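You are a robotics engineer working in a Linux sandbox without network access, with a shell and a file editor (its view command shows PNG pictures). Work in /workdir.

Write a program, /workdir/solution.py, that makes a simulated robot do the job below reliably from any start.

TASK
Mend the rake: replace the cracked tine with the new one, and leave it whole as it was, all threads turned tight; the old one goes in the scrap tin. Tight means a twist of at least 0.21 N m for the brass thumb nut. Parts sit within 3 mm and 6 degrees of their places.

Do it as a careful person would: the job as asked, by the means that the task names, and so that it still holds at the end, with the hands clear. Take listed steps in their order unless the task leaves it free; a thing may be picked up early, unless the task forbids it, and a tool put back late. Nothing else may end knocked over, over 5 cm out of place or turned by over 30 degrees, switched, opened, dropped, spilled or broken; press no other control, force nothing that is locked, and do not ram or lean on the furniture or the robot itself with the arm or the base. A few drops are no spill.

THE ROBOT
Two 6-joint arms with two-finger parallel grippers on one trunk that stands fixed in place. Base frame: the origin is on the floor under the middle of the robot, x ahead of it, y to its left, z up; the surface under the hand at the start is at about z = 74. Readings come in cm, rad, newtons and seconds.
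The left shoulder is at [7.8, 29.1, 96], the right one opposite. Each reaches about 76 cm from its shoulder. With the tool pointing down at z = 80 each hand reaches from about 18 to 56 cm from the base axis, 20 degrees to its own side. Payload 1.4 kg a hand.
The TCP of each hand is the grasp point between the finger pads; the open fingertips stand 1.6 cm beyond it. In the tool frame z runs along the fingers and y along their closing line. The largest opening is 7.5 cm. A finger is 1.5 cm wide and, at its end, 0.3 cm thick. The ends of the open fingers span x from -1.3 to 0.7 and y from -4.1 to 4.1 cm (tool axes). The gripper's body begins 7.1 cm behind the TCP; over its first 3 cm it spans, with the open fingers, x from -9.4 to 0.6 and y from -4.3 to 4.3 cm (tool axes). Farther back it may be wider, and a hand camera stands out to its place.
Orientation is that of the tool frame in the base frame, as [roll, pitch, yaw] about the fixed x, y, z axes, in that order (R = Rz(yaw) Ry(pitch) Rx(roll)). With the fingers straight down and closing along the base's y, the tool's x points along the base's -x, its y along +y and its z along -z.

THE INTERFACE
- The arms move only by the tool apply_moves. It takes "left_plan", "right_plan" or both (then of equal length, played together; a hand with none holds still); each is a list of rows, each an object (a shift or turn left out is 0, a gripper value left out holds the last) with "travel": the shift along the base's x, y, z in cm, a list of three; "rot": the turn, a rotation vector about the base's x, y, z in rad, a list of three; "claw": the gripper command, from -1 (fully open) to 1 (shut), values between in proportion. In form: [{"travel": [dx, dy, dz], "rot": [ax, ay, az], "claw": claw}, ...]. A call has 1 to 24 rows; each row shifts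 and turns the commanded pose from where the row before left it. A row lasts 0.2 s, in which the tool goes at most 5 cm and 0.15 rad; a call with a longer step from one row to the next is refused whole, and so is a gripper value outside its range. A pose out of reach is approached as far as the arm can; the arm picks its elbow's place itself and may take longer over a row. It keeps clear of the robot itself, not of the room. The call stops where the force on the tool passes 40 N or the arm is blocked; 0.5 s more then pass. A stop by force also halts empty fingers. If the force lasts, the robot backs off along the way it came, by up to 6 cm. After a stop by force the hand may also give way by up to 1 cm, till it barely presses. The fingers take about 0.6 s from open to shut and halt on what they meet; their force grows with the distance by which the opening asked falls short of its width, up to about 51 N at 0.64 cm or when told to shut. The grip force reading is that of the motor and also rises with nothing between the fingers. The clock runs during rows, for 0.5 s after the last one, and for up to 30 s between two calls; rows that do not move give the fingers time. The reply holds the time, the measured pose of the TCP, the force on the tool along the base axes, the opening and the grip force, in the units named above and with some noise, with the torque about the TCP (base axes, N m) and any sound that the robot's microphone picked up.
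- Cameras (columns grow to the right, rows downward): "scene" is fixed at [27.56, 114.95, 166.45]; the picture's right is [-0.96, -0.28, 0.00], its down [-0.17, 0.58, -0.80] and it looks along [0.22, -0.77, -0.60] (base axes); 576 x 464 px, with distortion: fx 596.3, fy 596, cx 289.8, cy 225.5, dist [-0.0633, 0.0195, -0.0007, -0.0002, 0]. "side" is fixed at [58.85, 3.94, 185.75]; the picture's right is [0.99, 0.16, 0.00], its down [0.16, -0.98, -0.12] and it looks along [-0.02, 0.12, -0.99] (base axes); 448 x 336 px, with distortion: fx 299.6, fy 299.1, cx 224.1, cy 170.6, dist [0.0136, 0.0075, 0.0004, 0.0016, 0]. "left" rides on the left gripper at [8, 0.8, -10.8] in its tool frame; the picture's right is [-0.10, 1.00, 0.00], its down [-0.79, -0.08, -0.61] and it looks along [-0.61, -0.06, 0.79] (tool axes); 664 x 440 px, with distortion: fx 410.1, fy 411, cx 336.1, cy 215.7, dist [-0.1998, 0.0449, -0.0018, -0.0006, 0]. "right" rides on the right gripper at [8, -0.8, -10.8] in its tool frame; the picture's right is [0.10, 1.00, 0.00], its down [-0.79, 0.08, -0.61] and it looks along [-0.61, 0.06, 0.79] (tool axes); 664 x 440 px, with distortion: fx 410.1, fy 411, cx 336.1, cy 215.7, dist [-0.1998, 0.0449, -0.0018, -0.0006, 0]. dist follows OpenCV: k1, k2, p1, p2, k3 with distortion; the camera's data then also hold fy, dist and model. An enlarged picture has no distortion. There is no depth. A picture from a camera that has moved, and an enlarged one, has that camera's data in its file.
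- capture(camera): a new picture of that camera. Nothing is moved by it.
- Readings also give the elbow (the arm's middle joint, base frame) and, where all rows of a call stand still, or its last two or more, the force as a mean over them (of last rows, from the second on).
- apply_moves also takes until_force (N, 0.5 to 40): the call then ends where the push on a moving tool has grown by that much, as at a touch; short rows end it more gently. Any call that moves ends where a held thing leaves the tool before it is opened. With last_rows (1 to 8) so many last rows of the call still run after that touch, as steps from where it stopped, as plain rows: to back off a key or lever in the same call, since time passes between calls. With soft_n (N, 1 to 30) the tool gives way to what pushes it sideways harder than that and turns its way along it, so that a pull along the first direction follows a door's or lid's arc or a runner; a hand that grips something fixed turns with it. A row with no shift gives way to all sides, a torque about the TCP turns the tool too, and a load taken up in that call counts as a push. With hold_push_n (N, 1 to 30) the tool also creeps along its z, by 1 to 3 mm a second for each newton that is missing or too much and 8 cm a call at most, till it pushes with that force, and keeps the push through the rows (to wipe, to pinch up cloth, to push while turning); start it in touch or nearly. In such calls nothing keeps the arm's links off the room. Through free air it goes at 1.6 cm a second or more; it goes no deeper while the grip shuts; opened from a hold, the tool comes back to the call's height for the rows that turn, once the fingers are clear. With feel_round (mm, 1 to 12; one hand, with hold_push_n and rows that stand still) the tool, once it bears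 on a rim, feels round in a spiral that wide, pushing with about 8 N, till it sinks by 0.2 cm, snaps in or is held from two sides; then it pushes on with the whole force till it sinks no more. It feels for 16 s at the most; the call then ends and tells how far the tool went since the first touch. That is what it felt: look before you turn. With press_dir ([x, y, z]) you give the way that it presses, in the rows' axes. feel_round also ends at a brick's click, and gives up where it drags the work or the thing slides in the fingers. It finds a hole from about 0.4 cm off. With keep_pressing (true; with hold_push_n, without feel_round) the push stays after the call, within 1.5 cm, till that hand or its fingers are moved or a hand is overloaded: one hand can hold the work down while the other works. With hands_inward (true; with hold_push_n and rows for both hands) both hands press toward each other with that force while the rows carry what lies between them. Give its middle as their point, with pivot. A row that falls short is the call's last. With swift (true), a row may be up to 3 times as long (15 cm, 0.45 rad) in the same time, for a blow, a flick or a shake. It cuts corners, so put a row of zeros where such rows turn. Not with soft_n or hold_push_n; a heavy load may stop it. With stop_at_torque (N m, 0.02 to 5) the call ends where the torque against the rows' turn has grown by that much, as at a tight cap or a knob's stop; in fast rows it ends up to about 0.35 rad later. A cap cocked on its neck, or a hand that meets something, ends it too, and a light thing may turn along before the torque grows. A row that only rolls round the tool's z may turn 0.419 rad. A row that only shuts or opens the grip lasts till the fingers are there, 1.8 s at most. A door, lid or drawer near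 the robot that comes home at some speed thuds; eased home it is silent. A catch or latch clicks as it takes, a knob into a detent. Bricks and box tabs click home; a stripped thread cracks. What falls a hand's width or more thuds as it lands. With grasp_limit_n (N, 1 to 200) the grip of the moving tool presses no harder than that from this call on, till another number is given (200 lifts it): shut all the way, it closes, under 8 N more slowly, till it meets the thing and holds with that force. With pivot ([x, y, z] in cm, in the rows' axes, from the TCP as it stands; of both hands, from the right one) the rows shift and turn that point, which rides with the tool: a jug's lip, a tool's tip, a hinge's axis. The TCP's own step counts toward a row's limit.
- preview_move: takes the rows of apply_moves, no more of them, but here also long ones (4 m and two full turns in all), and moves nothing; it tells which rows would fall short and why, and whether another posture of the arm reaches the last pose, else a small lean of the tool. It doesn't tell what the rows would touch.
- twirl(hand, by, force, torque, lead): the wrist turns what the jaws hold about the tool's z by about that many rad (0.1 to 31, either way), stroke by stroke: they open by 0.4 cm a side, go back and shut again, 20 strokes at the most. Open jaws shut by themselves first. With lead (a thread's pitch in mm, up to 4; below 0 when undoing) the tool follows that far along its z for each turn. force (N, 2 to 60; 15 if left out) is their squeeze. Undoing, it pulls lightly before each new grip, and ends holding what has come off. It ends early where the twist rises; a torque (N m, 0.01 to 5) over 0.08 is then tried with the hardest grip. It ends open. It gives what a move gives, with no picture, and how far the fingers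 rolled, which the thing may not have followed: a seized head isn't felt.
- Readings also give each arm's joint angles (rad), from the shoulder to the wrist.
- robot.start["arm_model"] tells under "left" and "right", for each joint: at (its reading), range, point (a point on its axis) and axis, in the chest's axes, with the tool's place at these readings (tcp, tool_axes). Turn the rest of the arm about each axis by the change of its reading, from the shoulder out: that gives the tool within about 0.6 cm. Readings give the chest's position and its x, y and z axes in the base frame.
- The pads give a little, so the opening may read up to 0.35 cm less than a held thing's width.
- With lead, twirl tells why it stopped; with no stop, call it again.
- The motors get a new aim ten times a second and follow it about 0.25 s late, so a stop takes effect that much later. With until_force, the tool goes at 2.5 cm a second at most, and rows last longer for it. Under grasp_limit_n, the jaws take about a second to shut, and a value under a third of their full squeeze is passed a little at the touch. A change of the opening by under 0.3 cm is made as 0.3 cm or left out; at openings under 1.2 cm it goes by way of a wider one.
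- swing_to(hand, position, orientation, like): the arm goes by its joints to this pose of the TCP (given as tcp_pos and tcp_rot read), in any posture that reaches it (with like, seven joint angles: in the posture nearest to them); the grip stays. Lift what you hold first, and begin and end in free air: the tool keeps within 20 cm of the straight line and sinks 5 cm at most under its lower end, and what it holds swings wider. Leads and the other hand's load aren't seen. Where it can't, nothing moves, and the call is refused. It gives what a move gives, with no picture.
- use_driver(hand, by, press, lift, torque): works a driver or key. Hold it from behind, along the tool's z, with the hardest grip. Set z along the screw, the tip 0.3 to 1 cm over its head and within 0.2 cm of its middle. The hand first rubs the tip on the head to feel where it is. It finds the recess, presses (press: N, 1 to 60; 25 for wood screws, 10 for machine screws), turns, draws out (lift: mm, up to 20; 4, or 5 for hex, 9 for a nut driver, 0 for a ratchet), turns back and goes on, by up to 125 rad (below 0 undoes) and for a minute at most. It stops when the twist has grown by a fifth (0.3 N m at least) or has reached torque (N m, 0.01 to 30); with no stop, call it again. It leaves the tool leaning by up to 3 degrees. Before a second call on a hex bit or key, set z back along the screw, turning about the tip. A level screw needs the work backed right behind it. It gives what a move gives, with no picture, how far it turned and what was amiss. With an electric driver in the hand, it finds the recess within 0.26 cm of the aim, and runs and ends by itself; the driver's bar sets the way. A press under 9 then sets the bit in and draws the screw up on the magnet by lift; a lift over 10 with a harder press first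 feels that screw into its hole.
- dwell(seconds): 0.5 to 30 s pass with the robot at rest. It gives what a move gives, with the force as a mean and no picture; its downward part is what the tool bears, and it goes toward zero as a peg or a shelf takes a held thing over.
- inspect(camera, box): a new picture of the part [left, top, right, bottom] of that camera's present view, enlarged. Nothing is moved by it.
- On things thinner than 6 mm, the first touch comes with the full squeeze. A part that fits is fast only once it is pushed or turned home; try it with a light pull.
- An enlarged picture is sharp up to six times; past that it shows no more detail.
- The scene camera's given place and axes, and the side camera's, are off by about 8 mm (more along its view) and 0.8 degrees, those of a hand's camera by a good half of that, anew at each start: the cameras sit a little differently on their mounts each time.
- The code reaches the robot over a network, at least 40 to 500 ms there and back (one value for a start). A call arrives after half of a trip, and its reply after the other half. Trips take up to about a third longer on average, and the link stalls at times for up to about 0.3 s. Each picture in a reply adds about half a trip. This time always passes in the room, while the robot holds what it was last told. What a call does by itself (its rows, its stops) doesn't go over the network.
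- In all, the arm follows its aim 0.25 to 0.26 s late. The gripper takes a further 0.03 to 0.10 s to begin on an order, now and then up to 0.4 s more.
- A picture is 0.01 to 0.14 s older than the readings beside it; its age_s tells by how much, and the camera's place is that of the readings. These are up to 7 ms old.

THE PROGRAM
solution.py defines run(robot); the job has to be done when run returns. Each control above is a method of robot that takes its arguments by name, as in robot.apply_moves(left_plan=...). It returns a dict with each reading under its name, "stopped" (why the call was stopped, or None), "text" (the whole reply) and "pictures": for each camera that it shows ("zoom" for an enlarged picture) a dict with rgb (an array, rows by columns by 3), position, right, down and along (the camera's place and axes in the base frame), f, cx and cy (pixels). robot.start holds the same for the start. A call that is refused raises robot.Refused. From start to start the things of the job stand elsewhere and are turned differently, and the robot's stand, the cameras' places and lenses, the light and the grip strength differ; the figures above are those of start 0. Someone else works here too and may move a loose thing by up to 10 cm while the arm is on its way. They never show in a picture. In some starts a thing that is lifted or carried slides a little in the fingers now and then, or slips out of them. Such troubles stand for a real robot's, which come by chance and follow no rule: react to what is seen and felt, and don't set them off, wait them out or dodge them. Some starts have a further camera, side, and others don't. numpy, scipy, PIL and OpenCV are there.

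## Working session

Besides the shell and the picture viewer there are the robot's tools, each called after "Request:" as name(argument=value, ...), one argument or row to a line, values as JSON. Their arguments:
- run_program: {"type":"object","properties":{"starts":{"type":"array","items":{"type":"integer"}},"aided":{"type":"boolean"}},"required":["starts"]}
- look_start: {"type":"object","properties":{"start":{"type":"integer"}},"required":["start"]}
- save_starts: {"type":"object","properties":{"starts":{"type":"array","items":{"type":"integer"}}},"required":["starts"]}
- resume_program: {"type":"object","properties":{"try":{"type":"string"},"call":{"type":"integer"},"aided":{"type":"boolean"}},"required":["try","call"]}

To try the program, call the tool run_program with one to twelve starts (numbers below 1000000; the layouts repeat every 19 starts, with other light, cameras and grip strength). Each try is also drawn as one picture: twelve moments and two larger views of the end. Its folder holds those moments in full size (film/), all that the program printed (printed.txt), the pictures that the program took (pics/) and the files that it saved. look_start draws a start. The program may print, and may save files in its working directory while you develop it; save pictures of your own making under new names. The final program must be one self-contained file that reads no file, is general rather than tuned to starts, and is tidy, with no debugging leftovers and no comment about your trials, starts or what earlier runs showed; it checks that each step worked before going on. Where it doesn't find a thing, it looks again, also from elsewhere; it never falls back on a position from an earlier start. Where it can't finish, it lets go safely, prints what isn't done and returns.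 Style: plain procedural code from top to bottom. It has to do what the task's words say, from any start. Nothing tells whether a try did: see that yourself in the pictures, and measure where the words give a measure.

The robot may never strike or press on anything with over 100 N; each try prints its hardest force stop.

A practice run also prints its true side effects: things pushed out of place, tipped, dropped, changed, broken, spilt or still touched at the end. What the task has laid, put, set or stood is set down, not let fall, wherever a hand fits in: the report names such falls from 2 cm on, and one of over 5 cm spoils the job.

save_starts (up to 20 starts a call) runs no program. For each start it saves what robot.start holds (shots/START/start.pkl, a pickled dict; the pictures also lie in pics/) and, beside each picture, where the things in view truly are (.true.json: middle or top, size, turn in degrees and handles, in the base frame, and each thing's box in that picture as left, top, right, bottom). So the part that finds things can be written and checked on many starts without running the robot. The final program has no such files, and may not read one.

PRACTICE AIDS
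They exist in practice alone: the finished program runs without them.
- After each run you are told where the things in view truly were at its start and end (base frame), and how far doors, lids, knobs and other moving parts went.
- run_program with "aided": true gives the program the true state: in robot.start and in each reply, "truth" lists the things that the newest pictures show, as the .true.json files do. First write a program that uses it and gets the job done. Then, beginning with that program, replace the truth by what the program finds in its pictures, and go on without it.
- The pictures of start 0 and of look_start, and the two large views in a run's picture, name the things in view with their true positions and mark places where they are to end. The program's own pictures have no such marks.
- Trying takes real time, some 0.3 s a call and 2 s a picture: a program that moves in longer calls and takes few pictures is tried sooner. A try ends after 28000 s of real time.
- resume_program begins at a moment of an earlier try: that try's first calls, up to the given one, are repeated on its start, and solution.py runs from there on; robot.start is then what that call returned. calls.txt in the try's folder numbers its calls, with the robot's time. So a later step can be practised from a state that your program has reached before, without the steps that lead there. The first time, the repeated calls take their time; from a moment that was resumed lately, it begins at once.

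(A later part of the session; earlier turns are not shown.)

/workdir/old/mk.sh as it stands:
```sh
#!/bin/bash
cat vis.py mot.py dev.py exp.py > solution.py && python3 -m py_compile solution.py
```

View /workdir/v/a.jpg

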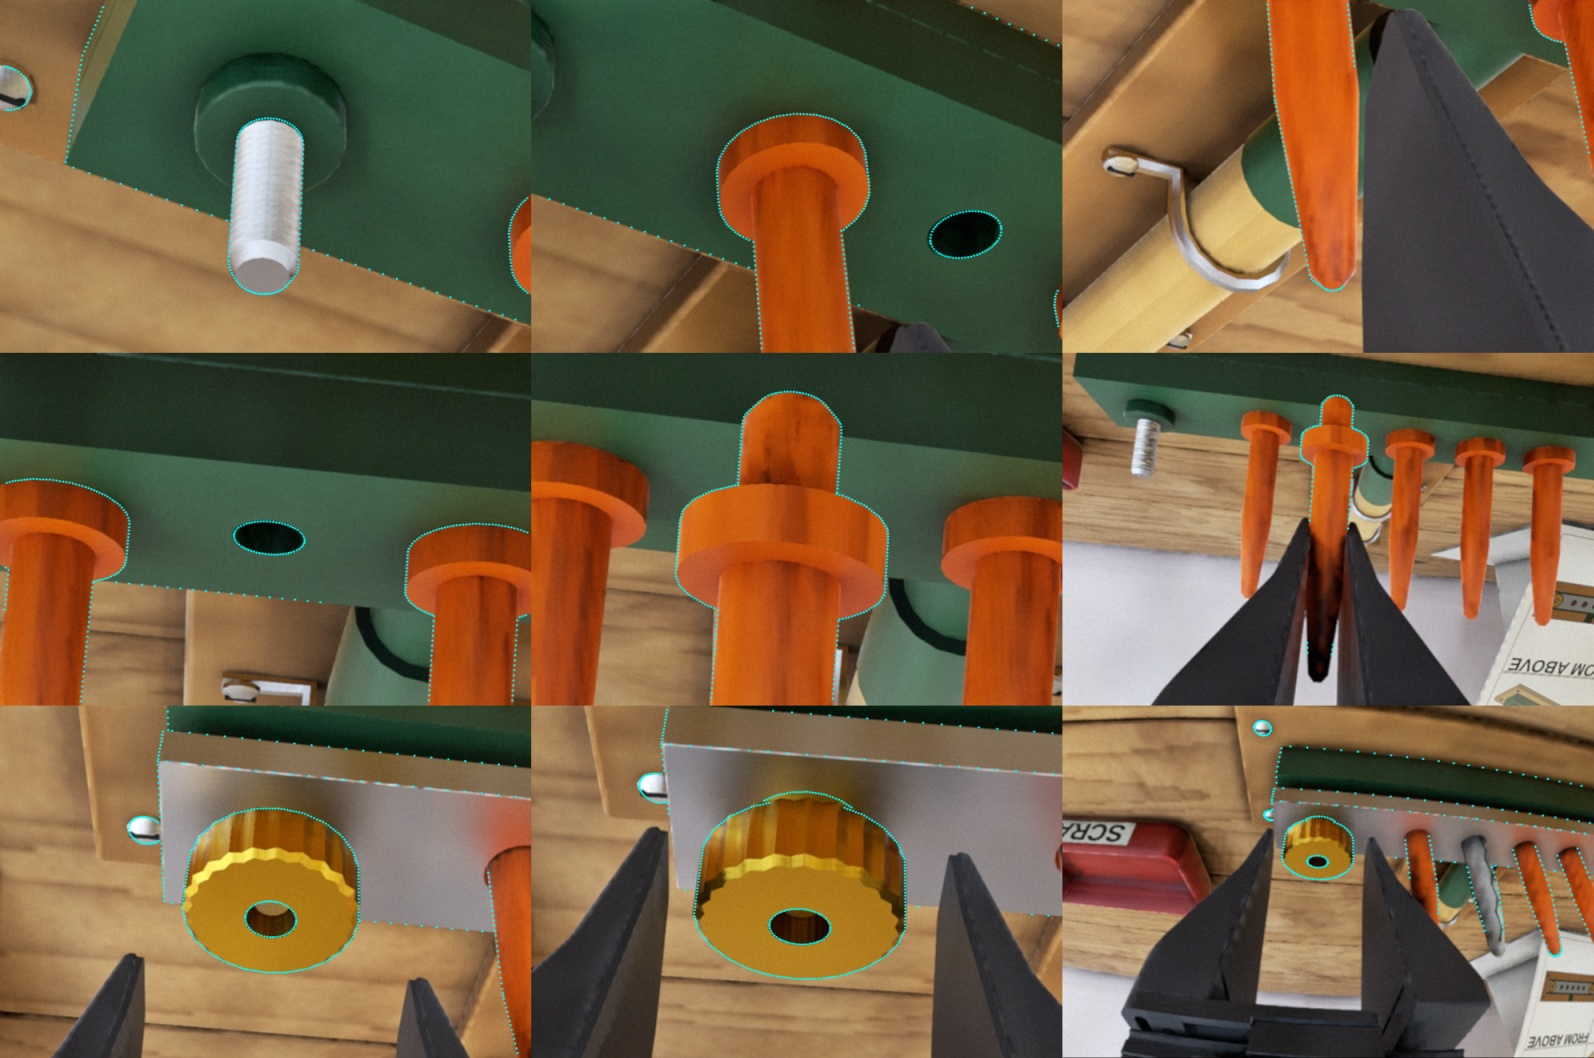

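```bash
cd /workdir && cat mk.sh && wc -l src/* && cat src/0_head.py src/a_vis.py src/b_things.py
```

```text
#!/bin/bash
# ./mk.sh final | ./mk.sh "dict(resume=('015_start0',123), until=4, shots=1)" [extra.py]
cd /workdir
if [ "$1" = final ]; then
  cat src/0_head.py src/[a-e]_*.py | grep -v '#DBG' > solution.py
else
  { cat src/0_head.py src/[a-e]_*.py src/z_dev.py $2; echo "DEV = ${1:-dict()}"; } > solution.py
fi
python3 -m py_compile solution.py && wc -l solution.py
   14 src/0_head.py
  310 src/a_vis.py
   96 src/b_things.py
  244 src/c_arm.py
  289 src/d_look.py
  404 src/e_job.py
   90 src/z_dev.py
 1447 total
"""Mends the rake: nuts and keeper bar off, cracked tine into the tin, new tine in, bar and nuts back on.

Lengths are in cm; poses are 4 x 4 matrices, in the base frame unless said otherwise.
"""
from functools import lru_cache
from itertools import combinations, groupby

import cv2
import numpy as np
from scipy.spatial import ConvexHull
from scipy.spatial.transform import Rotation

# ---------------------------------------------------------------- geometry

UP = np.array([0.0, 0.0, 1.0])


def unit(v):
    return v / (np.linalg.norm(v, axis=-1, keepdims=True) + 1e-12)


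def frame(p=(0, 0, 0), turn=(0, 0, 0)):
    T = np.eye(4)
    T[:3, :3] = Rotation.from_rotvec(turn).as_matrix()
    T[:3, 3] = p
    return T


def inv(T):
    return np.linalg.inv(T)


def carry(T, p):
    return np.asarray(p, float) @ T[:3, :3].T + T[:3, 3]


def turn_of(T):
    return Rotation.from_matrix(T[..., :3, :3]).as_rotvec()


def spin(degrees):
    return frame(turn=np.radians(degrees) * UP)


def tip(degrees):
    return frame(turn=(0, np.radians(degrees), 0))


def raised(T, height):
    return frame(height * UP) @ T


def offset(T, x):
    """The poses shifted by x[:3] and turned by x[3:] about their own origins."""
    T = np.array(T)
    T[..., :3, :3] = Rotation.from_rotvec(x[3:]).as_matrix() @ T[..., :3, :3]
    T[..., :3, 3] += x[:3]
    return T


def difference(A, B):
    """The offset that takes the pose A to B."""
    return np.r_[B[:3, 3] - A[:3, 3], turn_of(B @ inv(A))]


# ---------------------------------------------------------------- bodies made of convex solids

# Colour of each material as (log brightness, log red/green, log green/blue), relative to the bench.
TONES = {"wood": (0, 0, 0), "green": (-1.2, -0.7, -0.1), "orange": (0, 0.55, 0.6), "brass": (0, 0, 1.0),
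         "steel": (0.1, -0.25, -0.45), "grey": (0, -0.3, -0.45), "red": (-0.7, 0.9, -0.4),
         "finger": (-1.1, -0.35, -0.6), "dark": (-2.0, -0.2, -0.2), "any": (0, 0, 0)}
NAMES = list(TONES)
TONE = np.array([TONES[n] for n in NAMES]) * [0.5, 1, 1]


def solid(points, material, sharp=True):
    points = np.array(points, float)
    hull = ConvexHull(points)
    planes = hull.equations
    ends, sides = [], []
    for i, (corners, beside) in enumerate(zip(hull.simplices, hull.neighbors)):
        for k, j in enumerate(beside):
            if j > i and planes[i, :3] @ planes[j, :3] < 0.99999:
                ends.append(points[np.delete(corners, k)])
                sides.append(planes[[i, j]])
    middle = points.mean(0)
    return dict(planes=np.unique(planes.round(6), axis=0), ends=np.array(ends), sides=np.array(sides),
                material=NAMES.index(material), sharp=sharp, middle=middle, points=points,
                radius=np.linalg.norm(points - middle, axis=1).max())


def box(x, y, z, material, sharp=True):
    return solid([(a, b, c) for a in x for b in y for c in z], material, sharp)


def lathe(profile, material, x=0.0, y=0.0, sharp=True):
    a = np.arange(24) * np.pi / 12
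    return solid([(x + r * c, y + r * s, z) for r, z in profile for c, s in zip(np.cos(a), np.sin(a))],
                 material, sharp)


def corners(solids):
    return np.vstack([s["points"] for s in solids])


def placed(solids, T):
    return [dict(s, planes=s["planes"] @ inv(T), sides=s["sides"] @ inv(T), ends=carry(T, s["ends"]),
                 points=carry(T, s["points"]), middle=carry(T, s["middle"])) for s in solids]


def distance(s, points):
    return (points @ s["planes"][:, :3].T + s["planes"][:, 3]).max(1)


def skin(s):
    """Points spread over the surface of a solid."""
    if "skin" not in s:
        steps = [np.linspace(a, b, int((b - a) / 0.6) + 2) for a, b in zip(s["points"].min(0), s["points"].max(0))]
        grid = np.stack(np.meshgrid(*steps), -1).reshape(-1, 3)
        edges = [np.linspace(a, b, int(np.linalg.norm(b - a) / 0.5) + 2) for a, b in s["ends"]]
        points = np.vstack(edges + [grid[np.abs(distance(s, grid)) < 0.02]])
        s["skin"] = points[np.unique((points / 0.3).round(), axis=0, return_index=True)[1]]
    return s["skin"]


# ---------------------------------------------------------------- fitting a body's outline to a picture

def tones(rgb):
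    light = np.log(rgb.astype(np.float32) + 12)
    return np.dstack([0.5 * light.mean(2), light[..., 0] - light[..., 1], light[..., 1] - light[..., 2]])


def make_view(pic, T):
    return dict(T=T, f=np.array([pic["f"], pic.get("fy", pic["f"])]), c=np.array([pic["cx"], pic["cy"]]) - 0.5,
                dist=np.array(pic.get("dist", np.zeros(5)), float), rgb=pic["rgb"], tones=tones(pic["rgb"]))


def project(view, points):
    q = carry(inv(view["T"]), points)
    x, y = (q[..., i] / np.maximum(q[..., 2], 0.1) for i in (0, 1))
    k1, k2, p1, p2, k3 = view["dist"]
    r = np.minimum(x * x + y * y, 1.6)
    g = 1 + r * (k1 + r * (k2 + r * k3))
    return np.stack([x * g + 2 * p1 * x * y + p2 * (r + 2 * x * x),
                     y * g + 2 * p2 * x * y + p1 * (r + 2 * y * y)], -1) * view["f"] + view["c"]


def rays(view, pixels):
    K = np.array([[view["f"][0], 0, view["c"][0]], [0, view["f"][1], view["c"][1]], [0, 0, 1]])
    q = cv2.undistortPoints(np.array(pixels, float).reshape(-1, 1, 2), K, view["dist"])[:, 0]
    return unit(np.c_[q, np.ones(len(q))]) @ view["T"][:3, :3].T


def on_level(view, pixel, z):
    eye, way = view["T"][:3, 3], rays(view, pixel)[0]
    return eye + way * (z - eye[2]) / min(way[2], -0.01)


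def in_picture(view, pixels, border=5):
    return ((pixels >= border) & (pixels < np.array(view["rgb"].shape[1::-1]) - border)).all(-1)


def silhouette(view, solids, T):
    mask = np.zeros(view["rgb"].shape[:2], np.uint8)
    for s in solids:
        pixels = np.clip(project(view, carry(T, s["points"])), -3000, 3000)
        cv2.fillConvexPoly(mask, cv2.convexHull(pixels.round().astype(np.int32)), 1)
    return mask


def first_hit(eye, ways, bodies):
    """For each ray: the number of the solid that it meets first, its material and its distance."""
    depth = np.full(len(ways), np.inf)
    which = np.full(len(ways), -1)
    material = np.zeros(len(ways), int)
    n = 0
    for solids, T in bodies:
        o, d = carry(inv(T), eye), ways @ T[:3, :3]
        for s in solids:
            m = s["middle"] - o
            near = np.flatnonzero(m @ m - (d @ m) ** 2 < s["radius"] ** 2)
            slope = d[near] @ s["planes"][:, :3].T
            t = -(s["planes"][:, :3] @ o + s["planes"][:, 3]) / np.where(slope == 0, 1e-12, slope)
            enter = np.where(slope < 0, t, 0).max(1, initial=0)
            hit = (enter < np.where(slope >= 0, t, np.inf).min(1, initial=np.inf)) & (enter < depth[near])
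            depth[near[hit]], which[near[hit]], material[near[hit]] = enter[hit], n, s["material"]
            n += 1
    return which, material, depth


def outline(view, solids, T, others, spacing=4.0):
    """Visible outline points of a body: place (body axes), outward normal (pixels), colour step, weight, solid."""
    eye = view["T"][:3, 3]
    o = carry(inv(T), eye)
    found = []
    for n, s in enumerate(solids):
        facing = s["sides"][..., :3] @ o + s["sides"][..., 3] > 0
        rim = (facing[:, 0] != facing[:, 1]) & s["sharp"]
        for (a, b), side in zip(s["ends"][rim], s["sides"][rim]):
            normal = unit(np.cross(b - a, a - o))
            normal *= np.sign(normal @ (side[0, :3] + side[1, :3]))
            length = np.linalg.norm(np.cross(unit(a - o), unit(b - o))) * view["f"][0] / spacing
            length /= 3 if np.linalg.norm(b - a) > 10 else 1.5 if np.linalg.norm(b - a) > 1.5 else 1
            count = int(min(length, 150)) + 1
            at = a + np.outer((np.arange(count) + 0.5) / count, b - a)
            found.append(np.c_[at, np.tile([*normal, min(1, length / count), n], (count, 1))])
    found = np.vstack(found)
    p, out = carry(T, found[:, :3]), found[:, 3:6] @ T[:3, :3].T
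    u = project(view, p)
    seen = in_picture(view, u) & ((p - eye) @ view["T"][:3, 2] > 2)
    found, p, out, u = found[seen], p[seen], out[seen], u[seen]
    bodies = [(solids, T)] + list(others)
    own, inside, _ = first_hit(eye, unit(p - 0.04 * out - eye), bodies)
    _, outside, behind = first_hit(eye, unit(p + 0.06 * out - eye), bodies)
    step = TONE[inside] - TONE[outside]
    vague = (inside == NAMES.index("any")) != (outside == NAMES.index("any"))
    good = (own == found[:, 7]) & (vague | (np.linalg.norm(step, axis=1) > 0.15))
    good &= behind > np.linalg.norm(p - eye, axis=1) - 1.0
    step = unit(step) * ~vague[:, None]
    along = unit(project(view, p + 0.01 * np.cross(out, unit(p - eye))) - u)
    normal = np.c_[along[:, 1], -along[:, 0]]
    normal *= np.sign(((project(view, p + 0.01 * out) - u) * normal).sum(1))[:, None]
    return dict(at=found[good, :3], normal=normal[good], step=step[good], weight=found[good, 6],
                part=found[good, 7].astype(int), scale=view["f"][0] / np.linalg.norm(p[good] - eye, axis=1))


def sample(view, kind, blur, pixels):
    if (kind, blur) not in view:
        view[kind, blur] = cv2.GaussianBlur(view[kind].astype(np.float32), (0, 0), blur)
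    pixels = pixels.astype(np.float32)
    return cv2.remap(view[kind, blur], pixels[..., 0], pixels[..., 1], cv2.INTER_LINEAR,
                     borderMode=cv2.BORDER_REPLICATE)


def find_edges(view, u, rim, reach):
    """For each outline point: how far along its normal the expected edge lies, and how clear it is."""
    offsets = np.arange(-int(np.max(reach)) - 2, int(np.max(reach)) + 3)
    grid = u[:, None] + offsets[None, :, None] * rim["normal"][:, None]
    tone, rgb = sample(view, "tones", 1.0, grid), sample(view, "rgb", 0.8, grid)
    drop = 2 * (tone[:, :-2] - tone[:, 2:])
    strength = np.where(rim["step"].any(1)[:, None], np.einsum("nkc,nc->nk", drop, rim["step"]),
                        0.6 * np.linalg.norm(drop, axis=2))
    a, b, c = strength[:, :-2], strength[:, 1:-1], strength[:, 2:]
    far = np.abs(offsets[2:-2]) / np.reshape(reach, (-1, 1))
    merit = np.where((b >= a) & (b > c) & (b > 0.08) & (far <= 1), np.abs(b) ** 0.7 * np.exp(-far ** 2), 0)
    i, k = np.arange(len(u)), merit.argmax(1)
    edge = offsets[k + 2].astype(float)
    change = (np.diff(rgb, axis=1) ** 2).sum(2) + 1e-3
    between = offsets[1:] - 0.5
    for _ in range(3):
        w = change * np.exp(-0.5 * ((between - edge[:, None]) / 1.3) ** 2)
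        edge = w @ between / w.sum(1)
    return edge, np.clip(b[i, k] / 0.3, 0, 1) * (merit[i, k] > 0)


def nudged(T, x, about):
    return frame(about + x[:3], x[3:]) @ frame(-about) @ T


def project_nudged(view, points, xs, about):
    turns = Rotation.from_rotvec(xs[:, 3:]).as_matrix()
    return project(view, (points - about) @ turns.transpose(0, 2, 1) + (about + xs[:, :3])[:, None])


def likely_shifts(view, rim, T0, prior, about, spread):
    """Nudges that slide the outline onto the right colour steps, the best first."""
    rng = np.random.default_rng(1)
    weight = rim["weight"] * rim["step"].any(1) + 1e-6
    pick = rng.choice(len(weight), 200, p=weight / weight.sum())
    points, normal, step = carry(T0, rim["at"][pick]), rim["normal"][pick], rim["step"][pick]
    scale = np.median(rim["scale"])
    u = project_nudged(view, points, np.vstack([np.zeros(6), 1e-4 * np.eye(6)]), about)
    J = ((u[1:] - u[0]) / 1e-4 / scale).reshape(6, -1)
    cover = np.linalg.inv(prior + J @ J.T / len(points) / spread ** 2)
    count = int(np.clip(1500 * spread, 300, 3000))
    xs = rng.multivariate_normal(np.zeros(6), cover, count) * rng.uniform(0, 1, (count, 1)) ** 0.5
    u = project_nudged(view, points, xs, about)
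    gap = max(1.5, min(0.4 * spread, 0.35) * scale)
    blur = float(np.ceil(gap / 2))
    drop = sample(view, "tones", blur, u - gap * normal) - sample(view, "tones", blur, u + gap * normal)
    score = np.tanh((drop * step).sum(2) / 0.35).mean(1) - 0.004 * ((xs @ prior) * xs).sum(1)
    return xs[np.argsort(-score)[:4]]


def settle(view, rim, T0, x, prior, about, widths):
    """Draws the outline onto the edges near it, within each of the widths (cm) in turn."""
    points = carry(T0, rim["at"])
    for width in widths:
        reach = np.maximum(4, width * rim["scale"])
        u = project_nudged(view, points, x[None], about)[0]
        edge, trust = find_edges(view, u, rim, reach)
        goal = (u * rim["normal"]).sum(1) + edge
        wide = width > 0.2
        tolerance = reach / 2 if wide else np.maximum(0.8, reach / 4)
        weight = rim["weight"] * trust * (rim["step"].any(1) | (not wide))
        for loose in (2, 1, 1):
            u = project_nudged(view, points, x + np.vstack([np.zeros(6), 1e-4 * np.eye(6)]), about)
            place = (u * rim["normal"]).sum(2)
            J, miss = (place[1:] - place[0]).T / 1e-4, goal - place[0]
            w = weight / (1 + (miss / tolerance / loose) ** 2) / (tolerance * (1 if wide else 2)) ** 2
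            info = J.T @ (J * w[:, None])
            x = x + np.linalg.solve(info + prior, J.T @ (w * miss) - prior @ x)
    met = (trust > 0.3) & (np.abs(miss) < np.maximum(1.3, 0.04 * rim["scale"]))
    return dict(T=nudged(T0, x, about), x=x, info=info, share=rim["weight"] @ met / rim["weight"].sum(),
                count=rim["weight"] @ met, rim=rim, met=met)


def fit(view, solids, T0, others, slack, about, spread=0.5):
    """Pose of a body whose outline best matches the picture, near T0; share is the part of it that matches."""
    prior = np.diag(1 / np.square(slack)) if np.ndim(slack) == 1 else slack
    best = nothing = dict(T=T0, share=0.0, count=0, info=np.zeros((6, 6)), x=np.zeros(6))
    rim = outline(view, solids, T0, others)
    if len(rim["at"]) < 12:
        return nothing
    if spread:
        widths = [w for w in (0.9, 0.6, 0.6, 0.4, 0.4, 0.25, 0.25, 0.15, 0.1) if w <= max(spread, 0.15)]
        tries = [settle(view, rim, T0, x, prior, about, widths[n:] or [0.1])
                 for n, x in enumerate([np.zeros(6), *likely_shifts(view, rim, T0, prior, about, spread)])]
        best = max(tries, key=lambda t: t["share"] - 0.003 * t["x"] @ prior @ t["x"])
        rim = outline(view, solids, best["T"], others)
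        if len(rim["at"]) < 12:
            return nothing
    widths = [0.4, 0.25] if spread > 0.8 else []
    return settle(view, rim, T0, best["x"], prior, about, widths + [0.15, 0.1, 0.08, 0.08])


# ---------------------------------------------------------------- the rake, its parts and the hand

BENCH = 74.0
# In the rake's own axes: the origin on the bench under the head's middle, x along the handle.
HOLES = [2.8 * k for k in range(-2, 3)]
STUDS = [-10.0, 10.0]
TINE_SEAT, BAR_SEAT, NUT_SEAT, STUD_TOP = 1.8, 3.5, 4.3, 5.4

HEAD = [box((-1.93, 1.93), (-11.97, 11.97), (1.05, 3.0), "green"),
        box((1.93, 9), (-1.4, 1.4), (1, 3.3), "green", False), box((9, 33), (-1.6, 1.6), (1, 4.4), "any", False),
        box((-4, 4), (-14, 14), (0, 1.04), "wood", False)]
HEAD += [lathe([(0.36, 1.05), (0.36, 1.1), (0.22, 1.25)], "steel", x, y)
         for x in (-2.81, 2.81) for y in (-12.83, 12.83)]
HEAD += [lathe([(0.9, 3.0), (0.9, BAR_SEAT)], "green", 0, y) for y in STUDS]
HEAD += [lathe([(0.39, BAR_SEAT), (0.39, STUD_TOP - 0.12), (0.28, STUD_TOP)], "steel", 0, y) for y in STUDS]


def tine_kind(colour):
    model = [lathe([(0.6, 1.7), (0.58, 2.5), (0.51, 5.6), (0.28, 7.86), (0.16, 7.98)], colour),
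             lathe([(0.95, 1.2), (0.95, 1.7)], colour), lathe([(0.3, 0.0), (0.45, 0.2), (0.45, 1.2)], colour)]
    return dict(model=model, colour=colour, middle=(0, 0, 3.7), area=(2, 16), round=True,
                rests=[(0, 0.8), (96, 0)], open=2.4, shut=0.0, width=1.05)


def tin_model():
    half = [(7.5, -3.3), (7.5, 3.3), (6.55, 4.25), (-6.55, 4.25)]
    rim = np.vstack([half, np.negative(half)])
    walls = [solid([(*(k * p), z) for p in pair for k in (1, 0.94) for z in (0, 3)], "red")
             for pair in zip(rim, np.roll(rim, 1, 0))]
    return walls + [solid([(*p, z) for p in rim for z in (0, 0.4)], "red")]


# area: what it may cover in a picture (cm2); rests: its tilts (degrees) and heights at rest;
# open, shut: the openings to ask for round it and on it; width: the opening when it is held.
NUT = dict(model=[lathe([(0.82, 0.0), (0.82, 0.7)], "brass"), lathe([(1.45, 0.7), (1.45, 1.62), (1.37, 1.7)], "brass"),
                  lathe([(0.41, 1.7), (0.41, 1.71)], "dark")],
           colour="brass", middle=(0, 0, 1.1), area=(1.5, 12), round=True,
           rests=[(0, 0), (48, 0), (90, 0), (180, 0)], open=3.9, shut=2.05, width=2.88)
BAR = dict(model=[box((-1.6, 1.6), (-12, 12), (0, 0.78), "any"), box((-1.6, 1.6), (-12, 12), (0.78, 0.8), "steel")]
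           + [lathe([(0.65, 0.8), (0.65, 0.81)], "any", 0, y) for y in HOLES]
           + [lathe([(0.5, 0.8), (0.5, 0.81)], "any", 0, y) for y in STUDS],
           colour="grey", middle=(0, 0, 0.4), area=(15, 120), round=False,
           rests=[(0, 0)], open=4.8, shut=2.3, width=3.15)
TIN = dict(model=tin_model(), colour="red", middle=(0, 0, 1.5), area=(30, 220), round=False, rests=[(0, 0)])
TINE, CRACKED_TINE = tine_kind("orange"), tine_kind("grey")

# A finger's cross-sections from its tip back: z, front x, back x, thickness.
FINGER = [(1.6, 0.42, -0.34, 0.22), (1.48, 0.63, -0.6, 0.25), (1.11, 0.57, -1.01, 0.38), (-0.94, 0.56, -2.57, 0.73),
          (-2.1, 0.61, -3.64, 1.13), (-4.2, 0.6, -5.4, 2.06)]
PALM = box((-9.4, 0.8), (-6.2, 6.2), (-10, -4.0), "finger", False)


@lru_cache(None)
def fingers(width, margin=0.0):
    solids = []
    for side in (-1, 1):
        cuts = [[(x, side * (width / 2 + y), z + margin) for x, y in
                 [(front + margin, -margin), (front + margin, thick + margin), (back - margin, -margin),
                  (back - margin, min(thick, 0.4) + margin)]] for z, front, back, thick in FINGER]
        solids += [solid(sum(cuts[a:b], []), "finger") for a, b in ((0, 3), (2, 4), (3, 5), (4, 6))]
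    return solids


@lru_cache(None)
def hand_model(width):
    """Fingers, their bases, the gripper's body, the wrist, and the camera on its stalk."""
    boxes = [((-9.4, 0.7), (side * width / 2, side * (width / 2 + 2.1)), (-7.1, -4.2)) for side in (-1, 1)]
    boxes += [((-9.4, 0.7), (-4.5, 4.5), (-10, -7.1)), ((-7.4, -1.4), (-3, 3), (-22, -10)),
              ((-2, 7), (-1.5, 1.5), (-13.2, -11.6)), ((6.8, 10.2), (-2, 2), (-14, -10.6))]
    return fingers(width) + [box(*sides, "finger") for sides in boxes]


# What is known so far. Each thing has a pose T and a place: "rake", "loose", "lost", or the hand that holds it.
S = {}


class Trouble(Exception):
    """Something has not gone as it should."""


def add_thing(name, kind, y=None, z=None, place="rake"):
    seat = None if y is None else S["rake"] @ frame((0, y, z))
    S["things"].append(dict(kind, name=name, seat=seat, T=seat if place == "rake" else None, place=place))
    return S["things"][-1]


def held(hand):
    return next((thing for thing in S["things"] if thing["place"] == hand), None)


def bodies(but=None):
    """The rake and the things at rest whose poses are known."""
    rake = [] if S["rake"] is None else [(HEAD, S["rake"])]
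    return rake + [(t["model"], t["T"]) for t in S["things"] if t["place"] in ("rake", "loose") and t is not but]
```

```bash
cd /workdir && cat src/c_arm.py
```

```text
# ---------------------------------------------------------------- moving the arms

HANDS = ("left", "right")
SIDE = {"left": 1, "right": -1}
FRICTION = np.array([0.1, 0.1, 0.25])
MOST_LEAD = np.array([0.5, 0.5, 1.6, 0.03, 0.03, 0.03])
STILL = [{}, {}]


def call(name, **arguments):
    try:
        reply = getattr(S["robot"], name)(**arguments)
    except S["robot"].Refused as refusal:
        raise Trouble(str(refusal))
    if "left_tcp_pos" in reply:
        S["now"] = reply
    return reply


def reading(hand):
    T = frame(S["now"][hand + "_tcp_pos"])
    T[:3, :3] = Rotation.from_euler("xyz", S["now"][hand + "_tcp_rot"]).as_matrix()
    return T


def opening(hand):
    return S["now"][hand + "_grip_width"]


def tool(hand):
    """The true pose of the tool: its reading with the error that the hand's camera last showed."""
    return offset(reading(hand), S["error"][hand])


def as_read(hand, T):
    return offset(T, -S["error"][hand])


def lead(hand):
    """How far the commanded pose lies ahead of the tool."""
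    return difference(reading(hand), S["aim"][hand])


def grasp_pose(point, yaw, lean, pad=(0, 0, 0)):
    """The tool leaning from straight down toward the heading yaw (degrees), with the point at pad (tool axes)."""
    return frame(point) @ spin(yaw) @ tip(180 - lean) @ frame(np.negative(pad))


def claw(width):
    return {"claw": float(np.clip(1 - width / 3.75, -1, 1))}


def rows_along(poses, step=2.5, turn=0.14):
    rows = []
    for A, B in zip(poses, poses[1:]):
        x = difference(A, B)
        n = int(max(np.linalg.norm(x[:3]) / step, np.linalg.norm(x[3:]) / turn)) + 1
        rows += [{"travel": x[:3] / n, "rot": x[3:] / n}] * n
    return rows


def play(hand, rows, **options):
    """Runs the rows, keeps track of the commanded pose, and notices a stop or a lost load."""
    steps = np.array([[*row.get("travel", (0, 0, 0)), *row.get("rot", (0, 0, 0))] for row in rows], float)
    grain = np.repeat([0.01, 0.001], 3)
    steps = np.diff((steps.cumsum(0) / grain).round() * grain, axis=0, prepend=0).round(3)
    rows = [dict(row, travel=step[:3].tolist(), rot=step[3:].tolist()) for row, step in zip(rows, steps)]
    for i in range(0, len(rows), 24):
        reply = call("apply_moves", **{hand + "_plan": rows[i:i + 24]}, **options)
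        for step in steps[i:i + 24]:
            S["aim"][hand] = offset(S["aim"][hand], step)
        short = "out of reach" in reply["text"]
        if reply["stopped"] or short:
            S["aim"][hand] = reading(hand)
        thing = held(hand)
        if thing and opening(hand) < thing["shut"] + 0.3:
            thing.update(place="lost", T=tool(hand) @ thing["grip"])
            raise Trouble("the %s slipped out of the fingers" % thing["name"])
        if reply["stopped"] and "stop_at_torque" in options:
            break
        if reply["stopped"] or short:
            raise Trouble(reply["stopped"] or "a pose was out of reach")
    return reply


def move(hand, *poses, step=2.5):
    play(hand, rows_along([S["aim"][hand], *as_read(hand, poses)], step))


def shift(hand, by, step=1.0):
    play(hand, rows_along([np.eye(4), frame(by)], step))


def steer(hand, x):
    """Moves the commanded pose on by the offset x, but never far ahead of the tool."""
    ahead = np.clip(lead(hand) + x, -MOST_LEAD - abs(x), MOST_LEAD + abs(x))
    play(hand, rows_along([S["aim"][hand], offset(reading(hand), ahead)], 0.6, 0.05) + STILL)


def miss(hand, T, point):
    return carry(T, point) - carry(tool(hand), point)


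def home_in(hand, T, point=(0, 0, 0), within=0.08, angle=0.02, tries=10):
    """Creeps on against the joints' friction till the point (tool axes) is where the pose T has it."""
    before = np.full(3, np.inf)
    for n in range(tries):
        way, turn = miss(hand, T, point), turn_of(T @ inv(tool(hand)))
        turn *= np.linalg.norm(turn) > angle and n < tries - 3
        off = np.abs(way) > within * np.array([1, 1, 1.5])
        if not off.any() and not turn.any():
            break
        stuck = off & (np.abs(way - before) < 0.3 * np.abs(way))
        push = way + stuck * np.sign(way) * FRICTION - np.cross(turn, tool(hand)[:3, :3] @ point)
        steer(hand, np.r_[push, turn])
        before = way
    if np.linalg.norm(miss(hand, T, point)) > 0.6:
        raise Trouble("the hand did not get to its place")


def lower(hand, T, point):
    """Lowers the point (tool axes) toward its place at T till the tool bears lightly; gives the height left."""
    for _ in range(30):
        way, turn = miss(hand, T, point), turn_of(T @ inv(tool(hand)))
        if lead(hand)[2] < -1.2 or way[2] > 1.0:
            break
        steer(hand, np.r_[0.7 * way[:2], np.clip(way[2] / 3, -0.9, -0.45), 0.4 * turn])
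    return -miss(hand, T, point)[2]


def relax(hand):
    """Takes the pressure off whatever the tool bears on."""
    play(hand, rows_along([S["aim"][hand], reading(hand)], 0.6))


# ---------------------------------------------------------------- reach and clearance

def arm_of(start, hand):
    model = start["arm_model"][hand]
    real = np.flatnonzero(np.any(model["axis"], axis=1))
    chest, T = frame(start["chest position"]), frame(model["tcp"])
    chest[:3, :3], T[:3, :3] = (Rotation.from_matrix(np.transpose(axes)).as_matrix()
                                for axes in (start["chest axes"], model["tool_axes"]))
    low, high = np.array(model["range"])[real].T
    return dict(at=np.array(model["at"])[real], low=np.where(low > 0, 0.2, low), high=high, tool=chest @ T,
                axis=unit(np.array(model["axis"])[real]) @ chest[:3, :3].T, point=carry(chest, model["point"])[real])


def arm_poses(arm, joints):
    """For rows of joint angles: the tool's poses, the joints' axes and points on them."""
    T = np.tile(np.eye(4), (len(joints), 1, 1))
    axes, points = [], []
    for axis, point, angle in zip(arm["axis"], arm["point"], (joints - arm["at"]).T):
        axes.append(T[:, :3, :3] @ axis)
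        points.append(T[:, :3, :3] @ point + T[:, :3, 3])
        link = np.tile(np.eye(4), (len(joints), 1, 1))
        link[:, :3, :3] = Rotation.from_rotvec(np.outer(angle, axis)).as_matrix()
        link[:, :3, 3] = point - link[:, :3, :3] @ point
        T = T @ link
    return T @ arm["tool"], np.stack(axes, 1), np.stack(points, 1)


def solve(hand, poses):
    """Joint angles for the poses, and how far (rad) they keep from their limits: below zero is out of reach."""
    arm, poses = S["arm"][hand], as_read(hand, poses)
    joints = np.tile(np.r_[arm["at"][:-1], 0], (len(poses), 1))
    for _ in range(25):
        T, axes, points = arm_poses(arm, joints)
        left = np.c_[(poses - T)[:, :3, 3] / 25, turn_of(poses @ inv(T))]
        J = np.concatenate([np.cross(axes, T[:, None, :3, 3] - points) / 25, axes], 2)
        change = np.linalg.solve(J @ J.transpose(0, 2, 1) + 0.003 * np.eye(6), J @ left[..., None])[..., 0]
        joints = np.clip(joints + np.clip(change, -0.4, 0.4), arm["low"], arm["high"])
    return joints, np.minimum(joints - arm["low"], arm["high"] - joints).min(1) - 5 * np.linalg.norm(left, axis=1)


def obstacles(but=None):
    return np.vstack([np.zeros(3)] + [carry(T, skin(s)) for solids, T in bodies(but) for s in solids])


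def clearance(solids, poses, points, floor):
    """The least gap that the solids keep at these poses from the points, the robot's stand and (thrice) the floor."""
    gap, own = 3.0, corners(solids)
    for T in poses:
        near, ends = carry(inv(T), points), carry(T, own)
        near = near[((near > own.min(0) - gap) & (near < own.max(0) + gap)).all(1)]
        gap = min(gap, 3 * (ends[:, 2].min() - floor), np.maximum(ends[:, 0] - 18.5, ends[:, 2] - 91).min())
        for s in solids:
            close = near[((near - s["middle"]) ** 2).sum(1) < (s["radius"] + 1.5) ** 2]
            gap = distance(s, close).min(initial=gap)
    return gap


def choose(hands, costs, poses, width, but=None, room=1.0):
    """The hand and the number of the best option; each has a cost and a few poses to reach in the clear."""
    poses, points, ranked, best = np.array(poses), obstacles(but), [], None
    for rank, hand in enumerate(hands):
        margins = solve(hand, poses.reshape(-1, 4, 4))[1].reshape(len(poses), -1).min(1)
        ranked += [(cost + 2 * rank + 15 * max(0, 0.25 - margin), hand, n)
                   for n, (cost, margin) in enumerate(zip(costs, margins)) if margin > 0.04]
    for cost, hand, n in sorted(ranked):
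        if best and cost >= best[0]:
            break
        gap = clearance(hand_model(round(width, 1)), poses[n], points, BENCH - 0.35)
        cost += 8 * max(0, room - gap)
        if gap > 0.05 and (not best or cost < best[0]):
            best = cost, hand, n
    if not best:
        raise Trouble("no hand reaches it")
    return best[1:]


def rest_pose(hand):
    return grasp_pose((30, 38 * SIDE[hand], 94), -15 * SIDE[hand], 10)


def glide(hand, goal):
    """Goes to the goal by an even turn of the joints, as low as the things in between allow."""
    start, thing, points = tool(hand), held(hand), obstacles()
    solids = hand_model(round(opening(hand), 1)) + (placed(thing["model"], thing["grip"]) if thing else [])
    lowest, routes = min(start[2, 3], goal[2, 3]), []
    for level in lowest + np.array([0, 1, 2, 3, 4.5, 6, 8, 10, 12, 15, 18]):
        ends = [raised(T, max(0, level - T[2, 3])) for T in (start, goal)]
        joints = solve(hand, ends)[0]
        joints = np.linspace(*joints, int(np.abs(joints[1] - joints[0]).max() / 0.045) + 3)
        route = offset(arm_poses(S["arm"][hand], joints)[0], S["error"][hand])
        routes.append((clearance(solids, route, points, BENCH + 2.3), route))
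        if routes[-1][0] > 1.2:
            break
    route = max(routes, key=lambda r: r[0])[1]
    sag = np.clip(lead(hand)[2], 0, 1.2) if thing else 0
    move(hand, *raised(np.array([*route, goal]), sag), step=2.5 if thing else 4)


def park(hand):
    if np.linalg.norm(miss(hand, rest_pose(hand), np.zeros(3))) > 5:
        glide(hand, rest_pose(hand))


def travel(hand, goal):
    park(HANDS[1 - HANDS.index(hand)])
    S["busy"] = hand
    glide(hand, goal)
```

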